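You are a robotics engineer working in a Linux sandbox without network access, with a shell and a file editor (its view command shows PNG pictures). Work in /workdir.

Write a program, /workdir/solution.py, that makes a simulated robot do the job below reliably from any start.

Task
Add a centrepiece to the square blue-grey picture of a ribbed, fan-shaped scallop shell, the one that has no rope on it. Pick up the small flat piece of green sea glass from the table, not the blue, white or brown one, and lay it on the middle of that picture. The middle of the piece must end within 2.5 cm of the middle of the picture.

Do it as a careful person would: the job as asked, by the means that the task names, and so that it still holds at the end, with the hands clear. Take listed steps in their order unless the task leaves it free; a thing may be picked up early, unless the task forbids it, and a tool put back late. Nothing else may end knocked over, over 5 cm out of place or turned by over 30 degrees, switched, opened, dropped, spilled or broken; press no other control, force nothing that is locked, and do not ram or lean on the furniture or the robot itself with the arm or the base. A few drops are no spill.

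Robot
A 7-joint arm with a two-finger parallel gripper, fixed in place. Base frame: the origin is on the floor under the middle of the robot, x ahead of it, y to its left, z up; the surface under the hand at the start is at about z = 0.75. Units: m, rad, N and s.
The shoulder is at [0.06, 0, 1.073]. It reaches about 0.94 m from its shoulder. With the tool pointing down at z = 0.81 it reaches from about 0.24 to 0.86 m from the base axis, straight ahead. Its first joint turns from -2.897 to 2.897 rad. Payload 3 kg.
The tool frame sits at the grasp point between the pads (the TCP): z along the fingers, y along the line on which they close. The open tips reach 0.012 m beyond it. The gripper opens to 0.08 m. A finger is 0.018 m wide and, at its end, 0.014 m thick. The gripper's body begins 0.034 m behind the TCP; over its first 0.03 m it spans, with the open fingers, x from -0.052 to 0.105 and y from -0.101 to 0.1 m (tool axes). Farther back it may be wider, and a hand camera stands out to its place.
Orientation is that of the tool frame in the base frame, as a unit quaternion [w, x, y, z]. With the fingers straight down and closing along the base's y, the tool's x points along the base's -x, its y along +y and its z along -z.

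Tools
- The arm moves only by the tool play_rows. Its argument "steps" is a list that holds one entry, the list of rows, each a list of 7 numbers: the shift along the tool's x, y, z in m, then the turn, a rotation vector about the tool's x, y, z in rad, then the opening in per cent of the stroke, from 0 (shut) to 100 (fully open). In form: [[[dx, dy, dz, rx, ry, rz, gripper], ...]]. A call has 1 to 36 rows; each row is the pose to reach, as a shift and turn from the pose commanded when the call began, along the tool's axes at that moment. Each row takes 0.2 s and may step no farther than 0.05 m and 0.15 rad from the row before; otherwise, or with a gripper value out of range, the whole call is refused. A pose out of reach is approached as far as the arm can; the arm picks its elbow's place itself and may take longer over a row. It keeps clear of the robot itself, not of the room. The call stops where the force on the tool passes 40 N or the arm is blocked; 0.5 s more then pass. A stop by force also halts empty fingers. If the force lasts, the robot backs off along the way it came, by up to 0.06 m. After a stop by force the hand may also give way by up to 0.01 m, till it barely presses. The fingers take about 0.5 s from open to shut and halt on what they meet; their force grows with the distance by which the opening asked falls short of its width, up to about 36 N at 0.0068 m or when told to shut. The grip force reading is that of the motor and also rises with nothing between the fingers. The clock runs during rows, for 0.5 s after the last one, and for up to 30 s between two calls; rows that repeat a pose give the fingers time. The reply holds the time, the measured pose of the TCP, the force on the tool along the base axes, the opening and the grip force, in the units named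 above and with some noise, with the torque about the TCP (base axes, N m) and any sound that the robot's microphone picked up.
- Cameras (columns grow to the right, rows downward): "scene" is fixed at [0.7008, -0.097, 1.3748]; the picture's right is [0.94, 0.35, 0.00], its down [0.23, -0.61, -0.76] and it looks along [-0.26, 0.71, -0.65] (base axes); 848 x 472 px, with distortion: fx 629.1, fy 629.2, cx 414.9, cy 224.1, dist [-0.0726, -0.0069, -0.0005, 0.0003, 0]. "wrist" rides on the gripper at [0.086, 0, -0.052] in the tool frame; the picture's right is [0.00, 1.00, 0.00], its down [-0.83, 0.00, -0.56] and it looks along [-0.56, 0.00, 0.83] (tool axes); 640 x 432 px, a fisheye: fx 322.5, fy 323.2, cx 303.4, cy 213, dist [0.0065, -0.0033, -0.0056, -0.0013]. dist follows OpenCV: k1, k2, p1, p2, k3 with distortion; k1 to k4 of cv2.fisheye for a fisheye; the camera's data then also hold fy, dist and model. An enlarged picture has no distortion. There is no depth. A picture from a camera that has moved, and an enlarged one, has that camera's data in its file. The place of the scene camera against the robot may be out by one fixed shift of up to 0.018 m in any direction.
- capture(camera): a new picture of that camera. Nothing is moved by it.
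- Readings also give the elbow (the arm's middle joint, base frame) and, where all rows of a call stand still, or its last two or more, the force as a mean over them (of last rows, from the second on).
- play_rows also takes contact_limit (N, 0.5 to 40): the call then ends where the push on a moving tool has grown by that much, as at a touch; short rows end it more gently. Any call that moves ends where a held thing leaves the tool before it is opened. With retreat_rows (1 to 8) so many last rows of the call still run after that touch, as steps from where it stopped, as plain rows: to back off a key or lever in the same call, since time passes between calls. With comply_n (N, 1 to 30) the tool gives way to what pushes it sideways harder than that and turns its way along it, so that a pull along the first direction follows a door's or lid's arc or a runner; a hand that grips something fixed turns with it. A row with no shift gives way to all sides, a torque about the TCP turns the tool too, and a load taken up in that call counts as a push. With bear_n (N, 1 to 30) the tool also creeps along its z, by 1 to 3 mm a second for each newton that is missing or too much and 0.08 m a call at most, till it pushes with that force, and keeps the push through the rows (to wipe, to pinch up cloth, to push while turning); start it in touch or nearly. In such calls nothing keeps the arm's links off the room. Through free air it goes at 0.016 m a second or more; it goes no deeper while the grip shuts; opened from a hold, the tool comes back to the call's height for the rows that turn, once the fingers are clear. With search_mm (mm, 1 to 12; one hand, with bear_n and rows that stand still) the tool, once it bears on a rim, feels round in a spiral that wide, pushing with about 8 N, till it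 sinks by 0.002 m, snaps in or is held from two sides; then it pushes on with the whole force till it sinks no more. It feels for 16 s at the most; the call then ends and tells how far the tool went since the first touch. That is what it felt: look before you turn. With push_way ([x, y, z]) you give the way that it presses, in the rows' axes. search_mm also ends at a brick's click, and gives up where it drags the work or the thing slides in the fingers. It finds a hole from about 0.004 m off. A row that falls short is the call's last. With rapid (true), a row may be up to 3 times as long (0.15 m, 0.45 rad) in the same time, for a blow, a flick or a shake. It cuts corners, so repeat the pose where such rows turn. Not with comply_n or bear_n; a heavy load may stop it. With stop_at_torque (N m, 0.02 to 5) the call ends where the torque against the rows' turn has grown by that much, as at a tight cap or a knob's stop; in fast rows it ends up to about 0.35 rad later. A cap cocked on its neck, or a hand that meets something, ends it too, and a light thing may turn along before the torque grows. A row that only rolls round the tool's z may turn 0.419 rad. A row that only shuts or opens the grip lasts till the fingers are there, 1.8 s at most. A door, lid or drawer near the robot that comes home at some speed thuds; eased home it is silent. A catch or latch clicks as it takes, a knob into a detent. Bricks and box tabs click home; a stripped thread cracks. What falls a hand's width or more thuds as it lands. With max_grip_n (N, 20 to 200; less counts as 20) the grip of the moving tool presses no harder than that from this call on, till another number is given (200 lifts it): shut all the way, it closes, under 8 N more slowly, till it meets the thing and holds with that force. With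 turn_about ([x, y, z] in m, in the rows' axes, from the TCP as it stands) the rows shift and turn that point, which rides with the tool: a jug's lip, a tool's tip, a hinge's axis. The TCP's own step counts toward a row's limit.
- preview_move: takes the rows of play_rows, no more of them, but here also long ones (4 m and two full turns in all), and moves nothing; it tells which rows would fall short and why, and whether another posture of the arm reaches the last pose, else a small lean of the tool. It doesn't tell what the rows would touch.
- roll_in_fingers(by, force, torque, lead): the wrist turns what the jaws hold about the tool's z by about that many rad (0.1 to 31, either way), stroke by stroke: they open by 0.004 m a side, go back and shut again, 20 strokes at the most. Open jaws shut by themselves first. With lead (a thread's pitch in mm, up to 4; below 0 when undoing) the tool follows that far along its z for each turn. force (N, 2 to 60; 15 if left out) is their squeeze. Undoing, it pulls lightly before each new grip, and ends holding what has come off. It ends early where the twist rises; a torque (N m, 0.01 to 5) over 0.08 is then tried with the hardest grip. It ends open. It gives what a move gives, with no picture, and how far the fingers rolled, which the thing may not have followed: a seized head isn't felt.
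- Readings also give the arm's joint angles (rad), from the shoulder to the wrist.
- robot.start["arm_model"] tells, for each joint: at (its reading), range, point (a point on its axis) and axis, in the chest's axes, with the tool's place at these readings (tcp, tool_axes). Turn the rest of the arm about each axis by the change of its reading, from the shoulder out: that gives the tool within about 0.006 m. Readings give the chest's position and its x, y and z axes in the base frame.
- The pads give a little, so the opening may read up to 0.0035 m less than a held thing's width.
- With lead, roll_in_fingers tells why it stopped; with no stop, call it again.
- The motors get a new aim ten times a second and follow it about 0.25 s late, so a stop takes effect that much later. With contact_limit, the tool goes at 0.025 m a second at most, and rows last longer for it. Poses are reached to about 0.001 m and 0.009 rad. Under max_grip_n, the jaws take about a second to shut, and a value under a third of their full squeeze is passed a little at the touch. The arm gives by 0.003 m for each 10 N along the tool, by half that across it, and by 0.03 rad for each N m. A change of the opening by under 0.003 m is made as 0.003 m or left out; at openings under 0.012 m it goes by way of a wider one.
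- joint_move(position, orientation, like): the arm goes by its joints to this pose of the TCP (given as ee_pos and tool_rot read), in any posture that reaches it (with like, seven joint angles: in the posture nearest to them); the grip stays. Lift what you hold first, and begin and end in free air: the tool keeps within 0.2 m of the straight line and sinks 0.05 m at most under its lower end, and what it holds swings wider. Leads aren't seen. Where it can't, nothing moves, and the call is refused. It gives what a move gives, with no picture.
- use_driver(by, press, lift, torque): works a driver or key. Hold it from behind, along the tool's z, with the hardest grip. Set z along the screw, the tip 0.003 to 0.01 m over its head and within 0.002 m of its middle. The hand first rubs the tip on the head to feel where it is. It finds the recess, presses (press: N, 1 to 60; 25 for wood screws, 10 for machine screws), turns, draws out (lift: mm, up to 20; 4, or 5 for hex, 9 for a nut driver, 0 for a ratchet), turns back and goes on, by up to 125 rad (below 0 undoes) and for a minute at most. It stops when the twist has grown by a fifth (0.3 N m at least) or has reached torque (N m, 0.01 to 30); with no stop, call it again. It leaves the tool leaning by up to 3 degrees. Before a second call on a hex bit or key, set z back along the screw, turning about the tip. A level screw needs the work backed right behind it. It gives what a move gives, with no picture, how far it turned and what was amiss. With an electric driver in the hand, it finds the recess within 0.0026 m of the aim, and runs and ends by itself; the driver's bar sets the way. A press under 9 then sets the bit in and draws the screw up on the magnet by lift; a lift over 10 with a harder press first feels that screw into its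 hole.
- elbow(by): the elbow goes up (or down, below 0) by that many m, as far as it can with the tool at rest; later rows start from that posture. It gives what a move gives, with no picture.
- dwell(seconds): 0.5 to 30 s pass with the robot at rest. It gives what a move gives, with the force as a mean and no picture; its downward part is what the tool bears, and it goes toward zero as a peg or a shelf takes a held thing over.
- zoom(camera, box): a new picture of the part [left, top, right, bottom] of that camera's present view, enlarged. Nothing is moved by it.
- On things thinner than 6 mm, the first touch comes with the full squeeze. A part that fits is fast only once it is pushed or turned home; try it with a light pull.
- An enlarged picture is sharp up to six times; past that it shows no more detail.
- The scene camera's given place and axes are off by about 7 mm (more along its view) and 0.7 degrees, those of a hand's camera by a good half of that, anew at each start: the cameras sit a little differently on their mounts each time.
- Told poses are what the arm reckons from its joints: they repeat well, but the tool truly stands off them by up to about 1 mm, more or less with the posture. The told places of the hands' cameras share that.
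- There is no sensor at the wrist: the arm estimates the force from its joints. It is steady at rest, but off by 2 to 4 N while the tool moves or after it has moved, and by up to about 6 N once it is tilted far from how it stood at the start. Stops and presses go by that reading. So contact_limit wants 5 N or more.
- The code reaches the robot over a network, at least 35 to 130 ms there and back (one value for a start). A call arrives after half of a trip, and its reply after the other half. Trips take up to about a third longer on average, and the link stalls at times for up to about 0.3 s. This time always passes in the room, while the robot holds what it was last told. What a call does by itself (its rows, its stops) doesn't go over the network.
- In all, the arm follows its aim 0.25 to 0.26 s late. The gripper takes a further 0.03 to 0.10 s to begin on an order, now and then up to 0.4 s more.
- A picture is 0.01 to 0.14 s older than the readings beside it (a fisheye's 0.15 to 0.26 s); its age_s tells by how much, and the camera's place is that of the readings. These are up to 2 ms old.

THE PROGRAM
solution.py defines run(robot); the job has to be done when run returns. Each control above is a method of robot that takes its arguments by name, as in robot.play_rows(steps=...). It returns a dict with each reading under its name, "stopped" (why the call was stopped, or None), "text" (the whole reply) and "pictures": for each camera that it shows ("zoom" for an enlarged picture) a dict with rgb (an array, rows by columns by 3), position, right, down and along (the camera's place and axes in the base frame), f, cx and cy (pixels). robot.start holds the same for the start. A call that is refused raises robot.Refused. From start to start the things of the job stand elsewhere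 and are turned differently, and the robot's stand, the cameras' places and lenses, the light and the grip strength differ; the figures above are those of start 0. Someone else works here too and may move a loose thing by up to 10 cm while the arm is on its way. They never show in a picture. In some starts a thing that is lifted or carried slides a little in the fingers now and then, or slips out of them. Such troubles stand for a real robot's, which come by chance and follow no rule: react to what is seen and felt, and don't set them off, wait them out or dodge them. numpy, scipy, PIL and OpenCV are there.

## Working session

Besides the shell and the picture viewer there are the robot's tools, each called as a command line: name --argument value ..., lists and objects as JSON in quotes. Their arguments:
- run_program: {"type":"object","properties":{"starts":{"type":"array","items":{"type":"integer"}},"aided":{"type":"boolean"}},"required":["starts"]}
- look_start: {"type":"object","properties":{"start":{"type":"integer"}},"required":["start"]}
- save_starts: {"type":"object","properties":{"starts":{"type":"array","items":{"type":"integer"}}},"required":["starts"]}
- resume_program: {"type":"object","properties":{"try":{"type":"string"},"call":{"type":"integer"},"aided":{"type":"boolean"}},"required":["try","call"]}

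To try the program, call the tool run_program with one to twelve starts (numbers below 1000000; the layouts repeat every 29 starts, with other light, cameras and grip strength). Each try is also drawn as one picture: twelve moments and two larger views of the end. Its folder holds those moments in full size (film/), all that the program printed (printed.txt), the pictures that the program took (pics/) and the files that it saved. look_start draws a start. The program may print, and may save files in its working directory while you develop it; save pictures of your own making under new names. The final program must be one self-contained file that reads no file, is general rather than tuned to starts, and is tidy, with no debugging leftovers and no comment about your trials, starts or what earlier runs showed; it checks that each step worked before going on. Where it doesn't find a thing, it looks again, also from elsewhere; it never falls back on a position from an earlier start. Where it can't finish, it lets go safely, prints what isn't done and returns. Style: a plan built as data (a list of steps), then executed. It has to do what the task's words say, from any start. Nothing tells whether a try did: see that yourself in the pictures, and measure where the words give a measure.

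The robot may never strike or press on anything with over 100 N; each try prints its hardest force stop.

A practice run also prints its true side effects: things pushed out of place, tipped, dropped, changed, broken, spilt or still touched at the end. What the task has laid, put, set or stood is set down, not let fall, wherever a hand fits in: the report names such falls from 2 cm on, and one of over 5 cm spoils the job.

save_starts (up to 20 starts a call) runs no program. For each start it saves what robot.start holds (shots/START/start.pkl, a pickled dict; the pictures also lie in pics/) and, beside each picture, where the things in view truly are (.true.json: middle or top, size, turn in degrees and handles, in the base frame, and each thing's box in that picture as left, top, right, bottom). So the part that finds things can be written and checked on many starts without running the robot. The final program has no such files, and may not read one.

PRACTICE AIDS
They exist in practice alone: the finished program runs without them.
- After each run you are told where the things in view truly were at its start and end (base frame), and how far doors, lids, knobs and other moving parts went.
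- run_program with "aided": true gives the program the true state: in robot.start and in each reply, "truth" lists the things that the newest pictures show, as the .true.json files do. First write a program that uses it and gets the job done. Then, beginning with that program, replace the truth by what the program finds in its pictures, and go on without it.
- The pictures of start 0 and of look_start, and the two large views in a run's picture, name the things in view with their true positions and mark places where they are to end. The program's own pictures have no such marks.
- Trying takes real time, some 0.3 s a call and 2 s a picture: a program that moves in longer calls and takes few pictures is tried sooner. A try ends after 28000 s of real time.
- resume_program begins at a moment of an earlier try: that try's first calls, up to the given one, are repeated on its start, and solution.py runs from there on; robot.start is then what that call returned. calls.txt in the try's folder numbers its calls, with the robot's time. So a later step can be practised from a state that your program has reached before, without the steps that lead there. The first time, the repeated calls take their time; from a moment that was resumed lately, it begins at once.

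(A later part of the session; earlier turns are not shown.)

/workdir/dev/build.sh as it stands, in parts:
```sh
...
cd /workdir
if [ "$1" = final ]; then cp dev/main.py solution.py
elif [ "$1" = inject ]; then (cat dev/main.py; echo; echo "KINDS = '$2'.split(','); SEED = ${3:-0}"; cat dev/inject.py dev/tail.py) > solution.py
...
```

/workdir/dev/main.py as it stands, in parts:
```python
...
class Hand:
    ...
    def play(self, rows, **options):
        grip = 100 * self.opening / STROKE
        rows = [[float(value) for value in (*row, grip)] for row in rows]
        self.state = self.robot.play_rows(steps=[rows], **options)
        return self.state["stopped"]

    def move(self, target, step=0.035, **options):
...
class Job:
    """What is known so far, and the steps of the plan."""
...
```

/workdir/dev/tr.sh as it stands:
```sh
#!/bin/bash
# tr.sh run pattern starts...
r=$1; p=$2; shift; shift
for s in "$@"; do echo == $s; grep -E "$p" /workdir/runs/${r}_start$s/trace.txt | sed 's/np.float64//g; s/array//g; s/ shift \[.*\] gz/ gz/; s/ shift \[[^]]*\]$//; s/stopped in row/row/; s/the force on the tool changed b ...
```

run_program --starts '[1,2,5,16,17,14]'

```text
start 1: the program ran to its end; ended at 131 s after 86 calls; force stops 0; side effects: none; picture: runs/018_start1/film.png
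truly, at the start (base frame, m): green sea glass middle [0.459, 0.46, 0.753], turned -112.0 degrees; scallop canvas top [0.612, 0.434, 0.767], turned -180.0 degrees; blue sea glass middle [0.431, 0.55, 0.753], turned 180.0 degrees; scallop canvas middle [0.612, 0.434, 0.761], turned -180.0 degrees; nautilus picture middle [0.221, 0.509, 0.761], turned -177.0 degrees; hanging rope middle [0.288, 0.622, 0.772]; rope knot middle [0.227, 0.609, 0.78], turned 180.0 degrees; black cup middle [0.632, 0.616, 0.772], turned 180.0 degrees
truly, at the end (base frame, m): green sea glass middle [0.616, 0.432, 0.772], turned -31.0 degrees; scallop canvas top [0.612, 0.434, 0.767], turned -180.0 degrees; scallop canvas middle [0.612, 0.434, 0.761], turned -180.0 degrees; black cup middle [0.632, 0.616, 0.772], turned 180.0 degrees; blue sea glass middle [0.431, 0.55, 0.753], turned 180.0 degrees; paper plate middle [0.831, 0.598, 0.758], turned 180.0 degrees; teaspoon middle [0.685, 0.785, 0.757], turned -30.0 degrees; hanging rope middle [0.288, 0.622, 0.772]; pink scallop shell middle [0.58, 0.824, 0.756], turned -165.0 degrees; white scallop shell middle [0.505, 0.81, 0.756], turned 150.0 degrees; black brush middle [0.752, 0.805, 0.755], turned -41.0 degrees; bamboo skewer middle [1.0, 0.479, 0.762], turned -124.0 degrees; nautilus picture middle [0.221, 0.509, 0.761], turned -177.0 degrees; rope knot middle [0.227, 0.609, 0.78], turned 180.0 degrees; crushed glass jar middle [1.008, 0.633, 0.809], turned -172.0 degrees
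line up: the glass has been moved
carry: injected drop: cross
Done: the green sea glass lies 0.3 cm from the middle of the scallop picture.

start 2: the program ran to its end; ended at 133 s after 90 calls; force stops 0; side effects: none; picture: runs/018_start2/film.png
truly, at the start (base frame, m): green sea glass middle [0.468, 0.45, 0.753], turned -134.0 degrees; scallop canvas top [0.612, 0.435, 0.767], turned -180.0 degrees; blue sea glass middle [0.431, 0.55, 0.753], turned -180.0 degrees; nautilus picture middle [0.221, 0.509, 0.761], turned -177.0 degrees; scallop canvas middle [0.612, 0.435, 0.761], turned -180.0 degrees; hanging rope middle [0.288, 0.622, 0.772]; rope knot middle [0.227, 0.609, 0.78], turned 180.0 degrees
truly, at the end (base frame, m): green sea glass middle [0.612, 0.433, 0.772], turned -111.0 degrees; scallop canvas top [0.613, 0.435, 0.767], turned -180.0 degrees; scallop canvas middle [0.613, 0.435, 0.761], turned -180.0 degrees; black cup middle [0.632, 0.617, 0.772], turned -180.0 degrees; blue sea glass middle [0.431, 0.55, 0.753], turned -180.0 degrees; paper plate middle [0.831, 0.598, 0.758], turned -180.0 degrees; teaspoon middle [0.685, 0.785, 0.757], turned -30.0 degrees; white scallop shell middle [0.505, 0.81, 0.756], turned 150.0 degrees; pink scallop shell middle [0.58, 0.825, 0.756], turned -165.0 degrees; black brush middle [0.752, 0.805, 0.755], turned -41.0 degrees; bamboo skewer middle [1.0, 0.48, 0.762], turned -124.0 degrees; nautilus picture middle [0.221, 0.509, 0.761], turned -177.0 degrees; auger shell middle [0.402, 0.784, 0.757], turned -160.0 degrees; crushed glass jar middle [1.007, 0.633, 0.809], turned -172.0 degrees
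carry: injected drop: cross
line up: the glass has been moved
Done: the green sea glass lies 0.1 cm from the middle of the scallop picture.

start 5: the program ran to its end; ended at 149 s after 96 calls; force stops 0; side effects: none; picture: runs/018_start5/film.png
truly, at the start (base frame, m): green sea glass middle [0.42, 0.599, 0.753], turned 155.0 degrees; scallop canvas top [0.612, 0.435, 0.767], turned -180.0 degrees; scallop canvas middle [0.612, 0.435, 0.761], turned -180.0 degrees; blue sea glass middle [0.431, 0.55, 0.753], turned -180.0 degrees; nautilus picture middle [0.221, 0.509, 0.761], turned -177.0 degrees; hanging rope middle [0.288, 0.622, 0.772]; rope knot middle [0.227, 0.609, 0.78], turned 180.0 degrees; black cup middle [0.632, 0.617, 0.772], turned -180.0 degrees
truly, at the end (base frame, m): green sea glass middle [0.613, 0.437, 0.772], turned 78.0 degrees; scallop canvas top [0.612, 0.435, 0.767], turned -180.0 degrees; scallop canvas middle [0.612, 0.435, 0.761], turned -180.0 degrees; black cup middle [0.632, 0.617, 0.772], turned -180.0 degrees; blue sea glass middle [0.431, 0.55, 0.753], turned -180.0 degrees; paper plate middle [0.831, 0.598, 0.758], turned -180.0 degrees; teaspoon middle [0.685, 0.785, 0.757], turned -30.0 degrees; hanging rope middle [0.288, 0.622, 0.772]; white scallop shell middle [0.505, 0.81, 0.756], turned 150.0 degrees; pink scallop shell middle [0.58, 0.825, 0.756], turned -165.0 degrees; black brush middle [0.752, 0.805, 0.755], turned -41.0 degrees; bamboo skewer middle [1.0, 0.48, 0.762], turned -124.0 degrees; nautilus picture middle [0.221, 0.509, 0.761], turned -177.0 degrees; auger shell middle [0.402, 0.784, 0.757], turned -160.0 degrees; rope knot middle [0.227, 0.609, 0.78], turned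 180.0 degrees; crushed glass jar middle [1.007, 0.633, 0.809], turned -172.0 degrees
carry: injected drop: cross
pick up: the fingers do not hold the glass
Done: the green sea glass lies 0.2 cm from the middle of the scallop picture.

start 16: the program ran to its end; ended at 160 s after 107 calls; force stops 0; side effects: none; picture: runs/018_start16/film.png
truly, at the start (base frame, m): green sea glass middle [0.511, 0.569, 0.753], turned 164.0 degrees; scallop canvas top [0.612, 0.435, 0.767], turned -180.0 degrees; scallop canvas middle [0.612, 0.435, 0.761], turned -180.0 degrees; blue sea glass middle [0.431, 0.55, 0.753], turned -180.0 degrees; nautilus picture middle [0.221, 0.509, 0.761], turned -177.0 degrees
truly, at the end (base frame, m): green sea glass middle [0.612, 0.432, 0.772], turned -111.0 degrees; scallop canvas top [0.612, 0.435, 0.767], turned -180.0 degrees; scallop canvas middle [0.612, 0.435, 0.761], turned -180.0 degrees; black cup middle [0.632, 0.617, 0.772], turned -180.0 degrees; blue sea glass middle [0.431, 0.55, 0.753], turned -180.0 degrees; paper plate middle [0.831, 0.598, 0.758], turned -180.0 degrees; teaspoon middle [0.685, 0.785, 0.757], turned -30.0 degrees; white scallop shell middle [0.505, 0.81, 0.756], turned 150.0 degrees; pink scallop shell middle [0.58, 0.825, 0.756], turned -165.0 degrees; black brush middle [0.752, 0.805, 0.755], turned -41.0 degrees; bamboo skewer middle [1.0, 0.48, 0.762], turned -124.0 degrees; nautilus picture middle [0.221, 0.509, 0.761], turned -177.0 degrees; crushed glass jar lid middle [1.007, 0.633, 0.865], turned -172.0 degrees; crushed glass jar middle [1.007, 0.633, 0.809], turned -172.0 degrees
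carry: injected drop: cross
carry: the glass slipped out of the fingers
Done: the green sea glass lies 0.2 cm from the middle of the scallop picture.

start 17: the program ran to its end; ended at 249 s after 152 calls; force stops 0; side effects: none; picture: runs/018_start17/film.png
truly, at the start (base frame, m): green sea glass middle [0.403, 0.609, 0.753], turned -32.0 degrees; scallop canvas top [0.612, 0.434, 0.767], turned -180.0 degrees; blue sea glass middle [0.431, 0.55, 0.753], turned 180.0 degrees; nautilus picture middle [0.221, 0.509, 0.761], turned -177.0 degrees; hanging rope middle [0.288, 0.622, 0.772]; scallop canvas middle [0.612, 0.434, 0.761], turned -180.0 degrees; rope knot middle [0.227, 0.609, 0.78], turned 180.0 degrees; black cup middle [0.632, 0.616, 0.772], turned 180.0 degrees; hanging rope middle [0.179, 0.653, 0.76]
truly, at the end (base frame, m): green sea glass middle [0.611, 0.435, 0.772], turned 146.0 degrees; scallop canvas top [0.612, 0.434, 0.767], turned -180.0 degrees; scallop canvas middle [0.612, 0.434, 0.761], turned -180.0 degrees; black cup middle [0.632, 0.616, 0.772], turned 180.0 degrees; blue sea glass middle [0.431, 0.55, 0.753], turned 180.0 degrees; paper plate middle [0.831, 0.598, 0.758], turned 180.0 degrees; teaspoon middle [0.685, 0.785, 0.757], turned -30.0 degrees; hanging rope middle [0.288, 0.622, 0.772]; bamboo skewer middle [1.0, 0.479, 0.762], turned -124.0 degrees; black brush middle [0.752, 0.805, 0.755], turned -41.0 degrees; pink scallop shell middle [0.58, 0.824, 0.756], turned -165.0 degrees; white scallop shell middle [0.505, 0.81, 0.756], turned 150.0 degrees; nautilus picture middle [0.221, 0.509, 0.761], turned -177.0 degrees; crushed glass jar lid middle [1.008, 0.633, 0.865], turned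 -172.0 degrees; auger shell middle [0.403, 0.784, 0.757], turned -160.0 degrees; crushed glass jar middle [1.008, 0.633, 0.809], turned -172.0 degrees
line up: the glass has been moved
pick up: the fingers do not hold the glass
carry: injected drop: cross
set down: the arm was stopped while carrying (stopped in row 2: the held thing left the tool; the commanded pose is now the measured one)
Done: the green sea glass lies 0.1 cm from the middle of the scallop picture.

start 14: the program ran to its end; ended at 170 s after 108 calls; force stops 0; side effects: none; picture: runs/018_start14/film.png
truly, at the start (base frame, m): green sea glass middle [0.529, 0.614, 0.753], turned 21.0 degrees; scallop canvas top [0.662, 0.435, 0.767], turned -180.0 degrees; nautilus picture middle [0.271, 0.509, 0.761], turned -177.0 degrees; rope knot middle [0.277, 0.609, 0.78], turned 180.0 degrees; hanging rope middle [0.338, 0.622, 0.772]; blue sea glass middle [0.481, 0.55, 0.753], turned -180.0 degrees; hanging rope middle [0.229, 0.653, 0.76]; scallop canvas middle [0.662, 0.435, 0.761], turned -180.0 degrees
truly, at the end (base frame, m): green sea glass middle [0.661, 0.436, 0.772], turned 177.0 degrees; scallop canvas top [0.662, 0.435, 0.767], turned -180.0 degrees; scallop canvas middle [0.662, 0.435, 0.761], turned -180.0 degrees; black cup middle [0.682, 0.617, 0.772], turned -180.0 degrees; blue sea glass middle [0.481, 0.55, 0.753], turned -180.0 degrees; paper plate middle [0.881, 0.598, 0.758], turned -180.0 degrees; teaspoon middle [0.735, 0.785, 0.757], turned -30.0 degrees; hanging rope middle [0.338, 0.622, 0.772]; bamboo skewer middle [1.05, 0.48, 0.762], turned -124.0 degrees; black brush middle [0.802, 0.805, 0.755], turned -41.0 degrees; pink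 scallop shell middle [0.63, 0.825, 0.756], turned -165.0 degrees; white scallop shell middle [0.555, 0.81, 0.756], turned 150.0 degrees; nautilus picture middle [0.271, 0.509, 0.761], turned -177.0 degrees; crushed glass jar lid middle [1.057, 0.633, 0.865], turned -172.0 degrees; auger shell middle [0.452, 0.784, 0.757], turned -160.0 degrees; crushed glass jar middle [1.057, 0.633, 0.809], turned -172.0 degrees
line up: the glass has been moved
carry: injected drop: cross
pick up: the fingers do not hold the glass
Done: the green sea glass lies 0.1 cm from the middle of the scallop picture.
```

```bash
cd /workdir; dev/tr.sh 018 'grasp|pick up|>>>|INJECT|measure the glass' 1 2 5 16 17 14 | sed 's/pic \[[^]]*\]//' | cut -c1-175
```

```text
== 1
[17.1s cpu 0.3] measure the glass: pose [ 0.4594  0.4609  0.89    0.3517 -0.001   0.0059] open 0.0800  glass [0.4598 0.4606] gz 0.7530 misfit 0.20 cups [[0.627, 0.615], [0.637
   grasp Grasp(pose=([ 0.4598,  0.4606,  0.762 ,  1.576 , -0.    ,  0.    ]), opening=(0.03163763254083976)) ('twist 0.72 aside', ([0., 0.]))
>>> line up: the glass has been moved
[36.0s cpu 0.3] measure the glass: pose [ 0.3988  0.454   0.8897  2.0333  0.0034 -0.0021] open 0.0800  glass [0.3978 0.4544] gz 0.7530 misfit 0.19 cups [[0.627, 0.615], [0.637
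   grasp Grasp(pose=([0.3978, 0.4544, 0.762 , 1.2516, 0.    , 0.    ]), opening=(0.032236917693306125)) ('twist 0.32 aside', ([0., 0.]))
[51.2s cpu 0.0] pick up: pose [ 0.3975  0.4538  0.7991  1.2514 -0.0025 -0.0068] open 0.0180  glass [0.3978 0.4544]
INJECT cross [0.5234 0.6902] [-0.0892  0.2564]
>>> carry: injected drop: cross
[92.8s cpu 0.3] measure the glass: pose [0.5245 0.6904 0.89   2.0839 0.1137 0.1748] open 0.0795  glass [0.5244 0.6906] gz 0.7530 misfit 0.16 cups [[0.627, 0.615], [0.637, 0.60
   grasp Grasp(pose=([0.5246, 0.6906, 0.7646, 3.3788, 0.3888, 0.094 ]), opening=(0.038350370803932776)) ('twist 2.40 aside', ([0.0002, 0.    ]))
[108.4s cpu 0.0] pick up: pose [0.5251 0.69   0.799  3.3809 0.3878 0.0973] open 0.0180  glass [0.5244 0.6906]
>>> Done: the green sea glass lies 0.3 cm from the middle of the scallop picture.
== 2
[17.1s cpu 0.3] measure the glass: pose [ 0.4682  0.4506  0.8899  0.3356  0.0007 -0.0039] open 0.0800  glass [0.469  0.4505] gz 0.7530 misfit 0.15 cups [[0.642, 0.617], [0.507
   grasp Grasp(pose=([0.469 , 0.4505, 0.762 , 1.1536, 0.    , 0.    ]), opening=(0.03222538434657186)) ('twist 0.32 aside', ([0., 0.]))
[31.4s cpu 0.0] pick up: pose [ 0.4687  0.4505  0.7999  1.1549 -0.0006 -0.0028] open 0.0180  glass [0.469  0.4505]
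INJECT cross [0.5357 0.6784] [-0.0768  0.244 ]
>>> carry: injected drop: cross
[80.8s cpu 0.3] measure the glass: pose [0.4618 0.4503 0.8902 0.3477 0.002  0.0003] open 0.0800  glass [0.4613 0.4496] gz 0.7530 misfit 0.18 cups [[0.642, 0.617], [0.507, 0.28
   grasp Grasp(pose=([ 0.4613,  0.4496,  0.762 ,  1.7222, -0.    ,  0.    ]), opening=(0.03240791820050863)) ('twist 0.88 aside', ([0., 0.]))
>>> line up: the glass has been moved
[100.2s cpu 0.3] measure the glass: pose [ 0.4178  0.3976  0.8896  1.9434 -0.0011 -0.0017] open 0.0796  glass [0.4168 0.3983] gz 0.7530 misfit 0.17 cups [[0.642, 0.617], [0.50
   grasp Grasp(pose=([ 0.4168,  0.3983,  0.762 ,  1.7203, -0.    ,  0.    ]), opening=(0.032420208417566015)) ('twist 0.88 aside', ([0., 0.]))
[113.3s cpu 0.0] pick up: pose [ 0.4164  0.3982  0.7998  1.7209 -0.0011 -0.0043] open 0.0180  glass [0.4168 0.3983]
>>> Done: the green sea glass lies 0.1 cm from the middle of the scallop picture.
== 5
[17.6s cpu 0.3] measure the glass: pose [ 0.4213  0.5989  0.8903  0.5258 -0.001   0.0039] open 0.0799  glass [0.4209 0.5989] gz 0.7530 misfit 0.19 cups [[0.636, 0.627], [0.639
   grasp Grasp(pose=([ 0.4209,  0.5989,  0.762 , -0.0115,  0.    , -0.    ]), opening=(0.032073691986977)) ('twist -1.04 aside', ([0., 0.]))
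[32.2s cpu 0.0] pick up: pose [ 0.4207  0.5988  0.7992 -0.014  -0.004  -0.002 ] open 0.0181  glass [0.4209 0.5989]
INJECT cross [0.5371 0.7   ] [-0.0752  0.265 ]
>>> carry: injected drop: cross
[73.5s cpu 0.3] measure the glass: pose [0.5358 0.6969 0.8908 2.0788 0.1526 0.2199] open 0.0799  glass [0.5359 0.6984] gz 0.7530 misfit 0.20 cups [[0.636, 0.627], [0.639, 0.61
   grasp Grasp(pose=([0.5361, 0.6985, 0.7646, 3.7726, 0.323 , 0.236 ]), opening=(0.0430689222403285)) ('twist 2.80 aside', ([0.0001, 0.0001]))
[89.8s cpu 0.0] pick up: pose [0.5363 0.6981 0.7991 3.7722 0.3217 0.2341] open 0.0000  glass [0.5359 0.6984]
>>> pick up: the fingers do not hold the glass
[111.8s cpu 0.3] measure the glass: pose [0.5227 0.6637 0.8909 0.4667 0.0538 0.0765] open 0.0799  glass [0.5232 0.6631] gz 0.7530 misfit 0.16 cups [[0.636, 0.627], [0.639, 0.6
   grasp Grasp(pose=([ 0.5223,  0.6651,  0.7635,  2.0011, -0.0834,  0.1818]), opening=(0.032754144371768254)) ('twist 1.04 aside', ([-0.0009,  0.0019]))
[128.4s cpu 0.0] pick up: pose [ 0.5219  0.6651  0.7995  2.0018 -0.0855  0.1785] open 0.0181  glass [0.5232 0.6631]
>>> Done: the green sea glass lies 0.2 cm from the middle of the scallop picture.
== 16
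[17.2s cpu 0.3] measure the glass: pose [0.5112 0.5689 0.8899 0.3968 0.     0.    ] open 0.0801  glass [0.5116 0.5688] gz 0.7530 misfit 0.17 cups [[0.628, 0.622], [0.633, 0.60
   grasp Grasp(pose=([ 0.5116,  0.5688,  0.762 ,  2.6597,  0.    , -0.    ]), opening=(0.03608116450480328)) ('twist 1.76 aside', ([0., 0.]))
[35.0s cpu 0.0] pick up: pose [0.5112 0.5691 0.8002 2.6652 0.     0.    ] open 0.0199  glass [0.5116 0.5688]
INJECT cross [0.5297 0.7068] [-0.0826  0.2729]
>>> carry: injected drop: cross
[73.4s cpu 0.3] measure the glass: pose [0.5328 0.7117 0.8904 2.0882 0.1819 0.2729] open 0.0794  glass [0.5334 0.7132] gz 0.7530 misfit 0.17 cups [[0.628, 0.622], [0.633, 0.60
   grasp Grasp(pose=([0.5335, 0.7134, 0.7646, 3.7848, 0.3201, 0.2399]), opening=(0.04219907295204521)) ('twist 2.80 aside', ([0.0001, 0.0001]))
[90.0s cpu 0.0] pick up: pose [0.5342 0.7137 0.7996 3.7857 0.3254 0.2402] open 0.0290  glass [0.5334 0.7132]
>>> carry: the glass slipped out of the fingers
[127.1s cpu 0.3] measure the glass: pose [ 0.6161  0.5143  0.8901  1.8446  0.006  -0.002 ] open 0.0801  glass [0.6089 0.5126] gz 0.7696 misfit 0.17 cups [[0.628, 0.622], [0.63
   grasp Grasp(pose=([ 0.6089,  0.5126,  0.7786,  1.6312, -0.    ,  0.    ]), opening=(0.03332705714764884)) ('twist 0.88 aside', ([0., 0.]))
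[140.8s cpu 0.0] pick up: pose [0.609  0.5125 0.7992 1.6316 0.007  0.0016] open 0.0192  glass [0.6089 0.5126]
>>> Done: the green sea glass lies 0.2 cm from the middle of the scallop picture.
== 17
[18.6s cpu 0.3] measure the glass: pose [ 0.4017  0.6105  0.89    0.5574 -0.0003  0.0082] open 0.0801  glass [0.4018 0.6098] gz 0.7530 misfit 0.18 cups [[0.634, 0.618], [0.642
   grasp Grasp(pose=([ 0.4018,  0.6098,  0.762 , -0.1401,  0.    , -0.    ]), opening=(0.03201351721854402)) ('twist -1.20 aside', ([0., 0.]))
>>> line up: the glass has been moved
[39.1s cpu 0.3] measure the glass: pose [0.3842 0.5258 0.8892 2.1105 0.     0.    ] open 0.0796  glass [0.3838 0.5258] gz 0.7530 misfit 0.15 cups [[0.634, 0.618], [0.642, 0.60
   grasp Grasp(pose=([ 0.3838,  0.5258,  0.762 ,  2.7789,  0.    , -0.    ]), opening=(0.03200911258615555)) ('twist 1.76 aside', ([0., 0.]))
[55.5s cpu 0.0] pick up: pose [0.3835 0.5253 0.8001 2.7774 0.0023 0.0016] open 0.0000  glass [0.3838 0.5258]
>>> pick up: the fingers do not hold the glass
[71.7s cpu 0.3] measure the glass: pose [ 0.3899  0.5392  0.8903  2.1239  0.0035 -0.0019] open 0.0801  glass [0.389  0.5395] gz 0.7530 misfit 0.16 cups [[0.634, 0.618], [0.642
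   grasp Grasp(pose=([ 0.3915,  0.5394,  0.762 , -0.0169,  0.    , -0.    ]), opening=(0.03218017636189707)) ('twist -1.04 aside', ([ 0.0025, -0.    ]))
[90.6s cpu 0.0] pick up: pose [ 0.3908  0.5389  0.7996 -0.01   -0.     -0.002 ] open 0.0179  glass [0.389  0.5395]
INJECT cross [0.5259 0.7037] [-0.0862  0.2703]
>>> carry: injected drop: cross
[148.6s cpu 0.3] measure the glass: pose [0.3699 0.5098 0.8904 0.5258 0.0014 0.0025] open 0.0801  glass [0.3699 0.5097] gz 0.7530 misfit 0.14 cups [[0.634, 0.618], [0.642, 0.6
   grasp Grasp(pose=([0.3699, 0.5097, 0.762 , 0.3046, 0.    , 0.    ]), opening=(0.03242899077378186)) ('twist -0.72 aside', ([0., 0.]))
[164.1s cpu 0.0] pick up: pose [ 0.3704  0.5098  0.7999  0.3053  0.0023 -0.0017] open 0.0179  glass [0.3699 0.5097]
>>> set down: the arm was stopped while carrying (row 2: the held thing left the tool; the commanded pose is now the measured one)
[211.6s cpu 0.4] measure the glass: pose [ 0.6316  0.4306  0.8895  1.7449  0.0002 -0.0028] open 0.0801  glass [0.622  0.4309] gz 0.7726 misfit 0.14 cups [[0.634, 0.618], [0.64
   grasp Grasp(pose=([ 0.622 ,  0.4309,  0.7816, -0.2259,  0.    , -0.    ]), opening=(0.03374380209471242)) ('twist -0.88 aside', ([0., 0.]))
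[229.9s cpu 0.0] pick up: pose [ 0.6216  0.43    0.7986 -0.2286  0.0037 -0.0024] open 0.0179  glass [0.622  0.4309]
>>> Done: the green sea glass lies 0.1 cm from the middle of the scallop picture.
== 14
[17.8s cpu 0.3] measure the glass: pose [ 0.5273  0.615   0.8902  0.423  -0.0024  0.0015] open 0.0800  glass [0.5272 0.6149] gz 0.7530 misfit 0.16 cups [[0.685, 0.615], [0.555
   grasp Grasp(pose=([0.5272, 0.6149, 0.762 , 0.761 , 0.    , 0.    ]), opening=(0.03218970879889746)) ('twist -0.16 aside', ([0., 0.]))
>>> line up: the glass has been moved
[35.4s cpu 0.3] measure the glass: pose [0.4679 0.6134 0.89   2.0872 0.0037 0.0025] open 0.0800  glass [0.4677 0.6141] gz 0.7530 misfit 0.15 cups [[0.685, 0.615], [0.555, 0.28
   grasp Grasp(pose=([0.4677, 0.6141, 0.762 , 1.0647, 0.    , 0.    ]), opening=(0.032248875030540344)) ('twist 0.08 aside', ([0., 0.]))
[52.5s cpu 0.0] pick up: pose [0.4677 0.6139 0.7997 1.0651 0.0017 0.001 ] open 0.0182  glass [0.4677 0.6141]
INJECT cross [0.5217 0.6893] [-0.14    0.2546]
>>> carry: injected drop: cross
[97.1s cpu 0.3] measure the glass: pose [0.5263 0.6971 0.8901 2.0825 0.142  0.2028] open 0.0798  glass [0.5262 0.6965] gz 0.7530 misfit 0.12 cups [[0.685, 0.615], [0.555, 0.28
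   grasp Grasp(pose=([0.5268, 0.6968, 0.7644, 3.7009, 0.2967, 0.1857]), opening=(0.04221409710123083)) ('twist 2.72 aside', ([0.0006, 0.0004]))
[114.7s cpu 0.0] pick up: pose [0.5268 0.6972 0.765  3.699  0.2956 0.187 ] open 0.0423  glass [0.5262 0.6965]
>>> pick up: the fingers do not hold the glass
[131.7s cpu 0.3] measure the glass: pose [0.5091 0.6851 0.89   2.0958 0.0822 0.1305] open 0.0800  glass [0.5092 0.6847] gz 0.7530 misfit 0.15 cups [[0.685, 0.615], [0.555, 0.2
   grasp Grasp(pose=([0.5107, 0.6862, 0.7635, 0.7502, 0.1463, 0.1364]), opening=(0.03261773330391471)) ('twist -0.24 aside', ([0.0016, 0.0015]))
[149.1s cpu 0.0] pick up: pose [0.5109 0.6861 0.8003 0.7472 0.1453 0.1345] open 0.0182  glass [0.5092 0.6847]
>>> Done: the green sea glass lies 0.1 cm from the middle of the scallop picture.
```

```bash
cd /workdir; sed 's/np.float64//g; s/array//g' runs/018_start17/trace.txt | sed -n '/164.1s/,$p' | cut -c1-230; echo; sed 's/np.float64//g; s/array//g' runs/018_start17/trace.txt | sed -n '/39.1s/,/71.7s/p' | cut -c1-230; echo;  sed 's/np.float64//g; s/array//g' runs/018_start16/trace.txt | sed -n '/90.0s/,/127.1s/p' | cut -c1-230
```

```text
[164.1s cpu 0.0] pick up: pose [ 0.3704  0.5098  0.7999  0.3053  0.0023 -0.0017] open 0.0179 pic [0.6119 0.4337] glass [0.3699 0.5097] shift [ 0.0004  0.0036 -0.0011]
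   scallop [0.95 0.11 0.2 ] (([0.6134, 0.4335]), (0.01), (1.0069))
[167.2s cpu 0.4] carry: pose [ 0.6111  0.4334  0.7995 -0.052   0.0019 -0.004 ] open 0.0179 pic [0.6134 0.4335] glass [0.6111 0.4334] shift [ 0.0004  0.0036 -0.0011]
   play 2 {} -> stopped in row 2: the held thing left the tool; the commanded pose is now the measured one z 0.7997 F [-1.4  0.6 -0.2]
[168.8s cpu 0.0] set down: pose [ 0.6135  0.4335  0.7997 -0.052   0.0019 -0.004 ] open 0.0065 pic [0.6134 0.4335] glass [0.6135 0.4335] shift [ 0.0004  0.0036 -0.0011]
>>> set down: the arm was stopped while carrying (stopped in row 2: the held thing left the tool; the commanded pose is now the measured one)
   play 9 {'contact_limit': 6} -> None z 0.7723 F [-0.6 -0.5  0.6]
   play 8 {'contact_limit': 6} -> None z 0.7647 F [-0.4  0.1  0.2]
   play 14 {'contact_limit': 6} -> stopped in row 9: the force on the tool changed by as much as was asked; the commanded pose now lies z 0.7624 F [-0.6 -0.3  1.1]
   scallop [0.96 0.15 0.26] (([0.6118, 0.4338]), (0.005), (1.002))
[188.0s cpu 1.2] find the picture: pose [ 0.6141  0.4343  0.9497  0.6682 -0.0031 -0.0032] open 0.0801 pic [0.6118 0.4338] glass [0.6135 0.4335] shift [ 0.0004  0.0036 -0.0011]
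   scallop [0.96 0.31 0.17] (([0.6121, 0.4337]), (0.007), (0.9997))
   scallop [0.97 0.28 0.15] (([0.6122, 0.4335]), (0.004), (1.0008))
   scallop [0.95 0.26 0.34] (([0.612 , 0.4337]), (0.002), (0.9999))
[199.5s cpu 1.0] measure the picture: pose [ 0.6127  0.4336  0.9097  2.1651 -0.0008  0.0027] open 0.0801 pic [0.6121 0.4336] glass [0.6135 0.4335] shift [ 0.0004  0.0036 -0.0011]
[204.4s cpu 0.3] find the glass: pose [ 0.6141  0.4335  0.9504  0.6663 -0.0013  0.0038] open 0.0801 pic [0.6121 0.4336] glass [0.6282 0.4348] shift [ 0.0004  0.0036 -0.0011]
   triangulate [0.6221 0.4309 0.7726] miss 0.0005 [(([0.6311, 0.4312]), (0.28)), (([0.62  , 0.4412]), (0.38))]
[211.6s cpu 0.4] measure the glass: pose [ 0.6316  0.4306  0.8895  1.7449  0.0002 -0.0028] open 0.0801 pic [0.6121 0.4336] glass [0.622  0.4309] shift [ 0.0004  0.0036 -0.0011] gz 0.7726 misfit 0.14 cups [[0.634, 0.618], [0.642, 0
   grasp Grasp(pose=([ 0.622 ,  0.4309,  0.7816, -0.2259,  0.    , -0.    ]), opening=(0.03374380209471242)) ('twist -0.88 aside', ([0., 0.]))
[219.9s cpu 0.3] line up: pose [ 0.6213  0.4307  0.8194 -0.2204 -0.0018  0.0022] open 0.0338 pic [0.6121 0.4336] glass [0.622  0.4309] shift [ 0.0004  0.0036 -0.0011]
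   play 8 {'contact_limit': 6} -> None z 0.7916 F [-0.1  0.6  0.5]
   play 7 {'contact_limit': 6} -> None z 0.7848 F [-0.1 -0.4  0.8]
   play 15 {'contact_limit': 6} -> stopped in row 9: the force on the tool changed by as much as was asked; the commanded pose now lies z 0.7825 F [-0.1  0.1  2.2]
[226.7s cpu 0.0] reach down: pose [ 0.6224  0.4307  0.7825 -0.2306  0.0015 -0.0042] open 0.0338 pic [0.6121 0.4336] glass [0.622  0.4309] shift [ 0.0004  0.0036 -0.0011]
[229.9s cpu 0.0] pick up: pose [ 0.6216  0.43    0.7986 -0.2286  0.0037 -0.0024] open 0.0179 pic [0.6121 0.4336] glass [0.622  0.4309] shift [ 0.0004  0.0036 -0.0011]
   scallop [0.92 0.19 0.18] (([0.6122, 0.4327]), (0.009), (0.9995))
[231.0s cpu 0.3] carry: pose [ 0.611   0.4337  0.801  -0.2145  0.0058 -0.0026] open 0.0179 pic [0.6122 0.4327] glass [0.611  0.4337] shift [ 0.0004  0.0036 -0.0011]
   play 4 {'contact_limit': 6} -> None z 0.7923 F [ 0.2 -0.2  0.6]
   play 7 {'contact_limit': 6} -> None z 0.7849 F [ 0.9 -0.9  0.5]
   play 14 {'contact_limit': 6} -> stopped in row 10: the force on the tool changed by as much as was asked; the commanded pose now lie z 0.7829 F [ 0.6 -0.4  1. ]
[239.6s cpu 0.0] set down: pose [ 0.6123  0.4329  0.783  -0.2145  0.0058 -0.0026] open 0.0320 pic [0.6122 0.4327] glass [0.6123 0.4337] shift [ 0.0004  0.0036 -0.0011]
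   triangulate [0.6122 0.4336 0.7729] miss 0.0001 [(([0.6223, 0.4348]), (0.34)), (([0.6096, 0.4437]), (0.26))]
   scallop [0.95 0.27 0.18] (([0.612, 0.433]), (0.003), (1.0011))
   scallop [0.96 0.28 0.18] (([0.6119, 0.4332]), (0.002), (1.0021))
[246.5s cpu 0.9] check: pose [ 0.6224  0.4354  0.8894  1.7634 -0.0015  0.0013] open 0.0320 pic [0.6119 0.4332] glass [0.6123 0.4337] shift [ 0.0004  0.0036 -0.0011]
>>> Done: the green sea glass lies 0.1 cm from the middle of the scallop picture.

[39.1s cpu 0.3] measure the glass: pose [0.3842 0.5258 0.8892 2.1105 0.     0.    ] open 0.0796 pic [0.6121 0.4334] glass [0.3838 0.5258] shift [ 0.0004  0.0036 -0.0011] gz 0.7530 misfit 0.15 cups [[0.634, 0.618], [0.642, 0.607], 
   grasp Grasp(pose=([ 0.3838,  0.5258,  0.762 ,  2.7789,  0.    , -0.    ]), opening=(0.03200911258615555)) ('twist 1.76 aside', ([0., 0.]))
[45.8s cpu 0.3] line up: pose [ 0.3835  0.5267  0.7993  2.7817 -0.0013  0.0043] open 0.0325 pic [0.6121 0.4334] glass [0.3838 0.5258] shift [ 0.0004  0.0036 -0.0011]
   play 8 {'contact_limit': 6} -> None z 0.7721 F [-1.  -1.   1.8]
   play 7 {'contact_limit': 6} -> None z 0.7654 F [0.3 0.  0.2]
   play 16 {'contact_limit': 6} -> stopped in row 10: the force on the tool changed by as much as was asked; the commanded pose now lie z 0.7624 F [ 0.2 -0.2  0.5]
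[52.7s cpu 0.0] reach down: pose [ 0.3836  0.5257  0.7624  2.7774 -0.0007 -0.0039] open 0.0325 pic [0.6121 0.4334] glass [0.3838 0.5258] shift [ 0.0004  0.0036 -0.0011]
   play 4 {} -> stopped in row 4: the held thing left the tool; the commanded pose is now the measured one z 0.8001 F [-0.9  0.5 -1.7]
[55.5s cpu 0.0] pick up: pose [0.3835 0.5253 0.8001 2.7774 0.0023 0.0016] open 0.0000 pic [0.6121 0.4334] glass [0.3838 0.5258] shift [ 0.0004  0.0036 -0.0011]
>>> pick up: the fingers do not hold the glass
[64.6s cpu 0.3] find the glass: pose [ 0.3835  0.5255  0.9502  1.015   0.001  -0.0017] open 0.0801 pic [0.6121 0.4334] glass [0.3883 0.5391] shift [ 0.0004  0.0036 -0.0011]
   triangulate [0.389  0.5395 0.7531] miss 0.0002 [(([0.389 , 0.5393]), (0.16)), (([0.389 , 0.5396]), (0.16))]
[71.7s cpu 0.3] measure the glass: pose [ 0.3899  0.5392  0.8903  2.1239  0.0035 -0.0019] open 0.0801 pic [0.6121 0.4334] glass [0.389  0.5395] shift [ 0.0004  0.0036 -0.0011] gz 0.7530 misfit 0.16 cups [[0.634, 0.618], [0.642, 0.

[90.0s cpu 0.0] pick up: pose [0.5342 0.7137 0.7996 3.7857 0.3254 0.2402] open 0.0290 pic [0.6128 0.4335] glass [0.5334 0.7132] shift [-0.0052 -0.0034 -0.0024]
   play 13 {} -> stopped in row 11: the held thing left the tool; the commanded pose is now the measured one z 0.8094 F [ 0.2 -0.8 -1.1]
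[93.6s cpu 0.0] carry: pose [0.6    0.4813 0.8094 3.526  0.3769 0.1513] open 0.0000 pic [0.6128 0.4335] glass [0.6    0.4813] shift [-0.0052 -0.0034 -0.0024]
>>> carry: the glass slipped out of the fingers
   scallop [0.95 0.18 0.18] (([0.6131, 0.4344]), (0.011), (1.0019))
[104.8s cpu 1.4] find the picture: pose [ 0.6128  0.4335  0.9493  0.6637 -0.0006 -0.0044] open 0.0801 pic [0.6131 0.4344] glass [0.6    0.4813] shift [-0.0052 -0.0034 -0.0024]
   scallop [0.95 0.27 0.19] (([0.613 , 0.4335]), (0.004), (1.0012))
   scallop [0.97 0.3  0.25] (([0.6128, 0.4336]), (0.007), (1.0016))
   scallop [0.96 0.29 0.2 ] (([0.6128, 0.4338]), (0.004), (1.0007))
[116.1s cpu 1.1] measure the picture: pose [ 0.6122  0.4341  0.9097  2.1651  0.0053 -0.0028] open 0.0801 pic [0.6127 0.4336] glass [0.6    0.4813] shift [-0.0051 -0.0033 -0.0021]
[120.6s cpu 0.2] find the glass: pose [0.6009 0.4815 0.9501 0.7257 0.0004 0.0044] open 0.0801 pic [0.6127 0.4336] glass [0.6151 0.5187] shift [-0.0051 -0.0033 -0.0021]
   triangulate [0.6089 0.5125 0.7696] miss 0.0004 [(([0.6154, 0.5139]), (0.16)), (([0.6061, 0.5201]), (0.14))]
[127.1s cpu 0.3] measure the glass: pose [ 0.6161  0.5143  0.8901  1.8446  0.006  -0.002 ] open 0.0801 pic [0.6127 0.4336] glass [0.6089 0.5126] shift [-0.0051 -0.0033 -0.0021] gz 0.7696 misfit 0.17 cups [[0.628, 0.622], [0.633, 0
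```

```bash
cd /workdir; python3 - <<'E'
p='dev/main.py'; s=open(p).read()
def rep(a,b):
    global s
    assert s.count(a)==1,(a,s.count(a)); s=s.replace(a,b)
rep('''        self.state = self.robot.play_rows(steps=[rows], **options)
        return self.state["stopped"]
''','''        gap_before = self.state["opening"]
        self.state = self.robot.play_rows(steps=[rows], **options)
        stopped = self.state["stopped"]
        if self.holding and self.state["opening"] < gap_before - 0.002:
            self.state = self.robot.dwell(seconds=0.6)  # the fingers may still be closing
        return stopped
''')
open(p,'w').write(s)
E
cat > dev/blind.py <<'E'

# ---- development: no start pictures
_init = Job.__init__
def _blind(self, robot):
    _init(self, robot)
    self.first_photos = []
Job.__init__ = _blind
E
cat dev/main.py dev/blind.py dev/tail.py > solution.py; python3 -c "import ast;ast.parse(open('solution.py').read())"
```

```text
(no output)
```

run_program --starts '[62,72,68,66]'

```text
start 62: the program ran to its end; ended at 142 s after 96 calls; force stops 0; side effects: none; picture: runs/019_start62/film.png
truly, at the start (base frame, m): green sea glass middle [0.211, 0.266, 0.753], turned -121.0 degrees; scallop canvas top [0.562, 0.385, 0.767], turned -180.0 degrees; nautilus picture middle [0.171, 0.459, 0.761], turned -177.0 degrees; rope knot middle [0.177, 0.559, 0.78], turned 180.0 degrees; hanging rope middle [0.238, 0.572, 0.772]; hanging rope middle [0.129, 0.603, 0.76]; blue sea glass middle [0.381, 0.5, 0.753], turned -180.0 degrees; sand dollar middle [0.235, 0.75, 0.754], turned -180.0 degrees; auger shell middle [0.352, 0.734, 0.757], turned -160.0 degrees; brown sea glass middle [0.014, 0.726, 0.753], turned -39.0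 degrees; dried starfish middle [0.157, 0.794, 0.755], turned -170.0 degrees; whelk shell middle [0.298, 0.801, 0.762], turned 155.0 degrees; scallop canvas middle [0.562, 0.385, 0.761], turned -180.0 degrees
truly, at the end (base frame, m): green sea glass middle [0.561, 0.383, 0.772], turned -73.0 degrees; scallop canvas top [0.562, 0.385, 0.767], turned -180.0 degrees; scallop canvas middle [0.562, 0.385, 0.761], turned -180.0 degrees; black cup middle [0.582, 0.567, 0.772], turned -180.0 degrees; blue sea glass middle [0.381, 0.5, 0.753], turned -180.0 degrees; paper plate middle [0.781, 0.548, 0.758], turned -180.0 degrees; teaspoon middle [0.635, 0.735, 0.757], turned -30.0 degrees; hanging rope middle [0.238, 0.572, 0.772]; white scallop shell middle [0.455, 0.76, 0.756], turned 150.0 degrees; pink scallop shell middle [0.53, 0.775, 0.756], turned -165.0 degrees; black brush middle [0.702, 0.755, 0.755], turned -41.0 degrees; nautilus picture middle [0.171, 0.459, 0.761], turned -177.0 degrees; bamboo skewer middle [0.95, 0.43, 0.762], turned -124.0 degrees; rope knot middle [0.177, 0.559, 0.78], turned 180.0 degrees
line up: the glass does not show where it was measured
carry: the glass slipped out of the fingers
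Done: the green sea glass lies 0.2 cm from the middle of the scallop picture.

start 72: the program ran to its end; ended at 95 s after 60 calls; force stops 0; side effects: none; picture: runs/019_start72/film.png
truly, at the start (base frame, m): green sea glass middle [0.529, 0.614, 0.753], turned 21.0 degrees; scallop canvas top [0.662, 0.435, 0.767], turned -180.0 degrees; nautilus picture middle [0.271, 0.509, 0.761], turned -177.0 degrees; rope knot middle [0.277, 0.609, 0.78], turned 180.0 degrees; hanging rope middle [0.338, 0.622, 0.772]; blue sea glass middle [0.481, 0.55, 0.753], turned -180.0 degrees; hanging rope middle [0.229, 0.653, 0.76]; scallop canvas middle [0.662, 0.435, 0.761], turned -180.0 degrees
truly, at the end (base frame, m): green sea glass middle [0.667, 0.43, 0.773], turned 9.0 degrees; scallop canvas top [0.663, 0.432, 0.767], turned -179.0 degrees; scallop canvas middle [0.663, 0.432, 0.761], turned -179.0 degrees; black cup middle [0.682, 0.617, 0.772], turned -180.0 degrees; blue sea glass middle [0.481, 0.55, 0.753], turned -180.0 degrees; paper plate middle [0.881, 0.598, 0.758], turned -180.0 degrees; teaspoon middle [0.735, 0.785, 0.757], turned -30.0 degrees; hanging rope middle [0.338, 0.622, 0.772]; pink scallop shell middle [0.63, 0.825, 0.756], turned -165.0 degrees; white scallop shell middle [0.555, 0.81, 0.756], turned 150.0 degrees; black brush middle [0.802, 0.805, 0.755], turned -41.0 degrees; bamboo skewer middle [1.05, 0.48, 0.762], turned -124.0 degrees; nautilus picture middle [0.271, 0.509, 0.761], turned -177.0 degrees; rope knot middle [0.277, 0.609, 0.78], turned 180.0 degrees; crushed glass jar middle [1.057, 0.633, 0.809], turned -172.0 degrees
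line up: the glass does not show where it was measured
Done: the green sea glass lies 0.2 cm from the middle of the scallop picture.

start 68: the program ran to its end; ended at 76 s after 44 calls; force stops 0; side effects: none; picture: runs/019_start68/film.png
truly, at the start (base frame, m): green sea glass middle [0.357, 0.273, 0.753], turned -14.0 degrees; scallop canvas top [0.662, 0.384, 0.767], turned -180.0 degrees; nautilus picture middle [0.271, 0.459, 0.761], turned -177.0 degrees; rope knot middle [0.277, 0.559, 0.78], turned 180.0 degrees; hanging rope middle [0.229, 0.603, 0.76]; hanging rope middle [0.338, 0.572, 0.772]; brown sea glass middle [0.114, 0.726, 0.753], turned -39.0 degrees; blue sea glass middle [0.481, 0.5, 0.753], turned 180.0 degrees; sand dollar middle [0.335, 0.75, 0.754], turned 180.0 degrees
truly, at the end (base frame, m): green sea glass middle [0.659, 0.382, 0.772], turned 6.0 degrees; scallop canvas top [0.662, 0.384, 0.767], turned -180.0 degrees; scallop canvas middle [0.662, 0.384, 0.761], turned -180.0 degrees; black cup middle [0.682, 0.566, 0.772], turned 180.0 degrees; blue sea glass middle [0.481, 0.5, 0.753], turned 180.0 degrees; paper plate middle [0.881, 0.548, 0.758], turned 180.0 degrees; teaspoon middle [0.735, 0.735, 0.757], turned -30.0 degrees; hanging rope middle [0.338, 0.572, 0.772]; bamboo skewer middle [1.05, 0.429, 0.762], turned -124.0 degrees; black brush middle [0.802, 0.755, 0.755], turned -41.0 degrees; pink scallop shell middle [0.63, 0.774, 0.756], turned -165.0 degrees; white scallop shell middle [0.555, 0.76, 0.756], turned 150.0 degrees; nautilus picture middle [0.271, 0.459, 0.761], turned -177.0 degrees; auger shell middle [0.452, 0.734, 0.757], turned -160.0 degrees; crushed glass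 jar lid middle [1.058, 0.583, 0.865], turned -172.0 degrees; rope knot middle [0.277, 0.559, 0.78], turned 180.0 degrees
Done: the green sea glass lies 0.4 cm from the middle of the scallop picture.

start 66: the program ran to its end; ended at 77 s after 46 calls; force stops 0; side effects: none; picture: runs/019_start66/film.png
truly, at the start (base frame, m): green sea glass middle [0.456, 0.614, 0.753], turned -151.0 degrees; scallop canvas top [0.612, 0.384, 0.767], turned -180.0 degrees; scallop canvas middle [0.612, 0.384, 0.761], turned -180.0 degrees; blue sea glass middle [0.431, 0.5, 0.753], turned 180.0 degrees; nautilus picture middle [0.221, 0.459, 0.761], turned -177.0 degrees; hanging rope middle [0.288, 0.572, 0.772]; rope knot middle [0.227, 0.559, 0.78], turned 180.0 degrees; black cup middle [0.632, 0.566, 0.772], turned 180.0 degrees
truly, at the end (base frame, m): green sea glass middle [0.61, 0.385, 0.772], turned -175.0 degrees; scallop canvas top [0.612, 0.384, 0.767], turned -180.0 degrees; scallop canvas middle [0.612, 0.384, 0.761], turned -180.0 degrees; black cup middle [0.632, 0.566, 0.772], turned 180.0 degrees; blue sea glass middle [0.431, 0.5, 0.753], turned 180.0 degrees; paper plate middle [0.831, 0.548, 0.758], turned 180.0 degrees; teaspoon middle [0.685, 0.735, 0.757], turned -30.0 degrees; hanging rope middle [0.288, 0.572, 0.772]; bamboo skewer middle [1.0, 0.429, 0.762], turned -124.0 degrees; black brush middle [0.752, 0.755, 0.755], turned -41.0 degrees; pink scallop shell middle [0.58, 0.774, 0.756], turned -165.0 degrees; white scallop shell middle [0.505, 0.76, 0.756], turned 150.0 degrees; nautilus picture middle [0.221, 0.459, 0.761], turned -177.0 degrees; auger shell middle [0.402, 0.734, 0.757], turned -160.0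 degrees; crushed glass jar lid middle [1.008, 0.583, 0.865], turned -172.0 degrees; crushed glass jar middle [1.008, 0.583, 0.809], turned -172.0 degrees
Done: the green sea glass lies 0.1 cm from the middle of the scallop picture.
```

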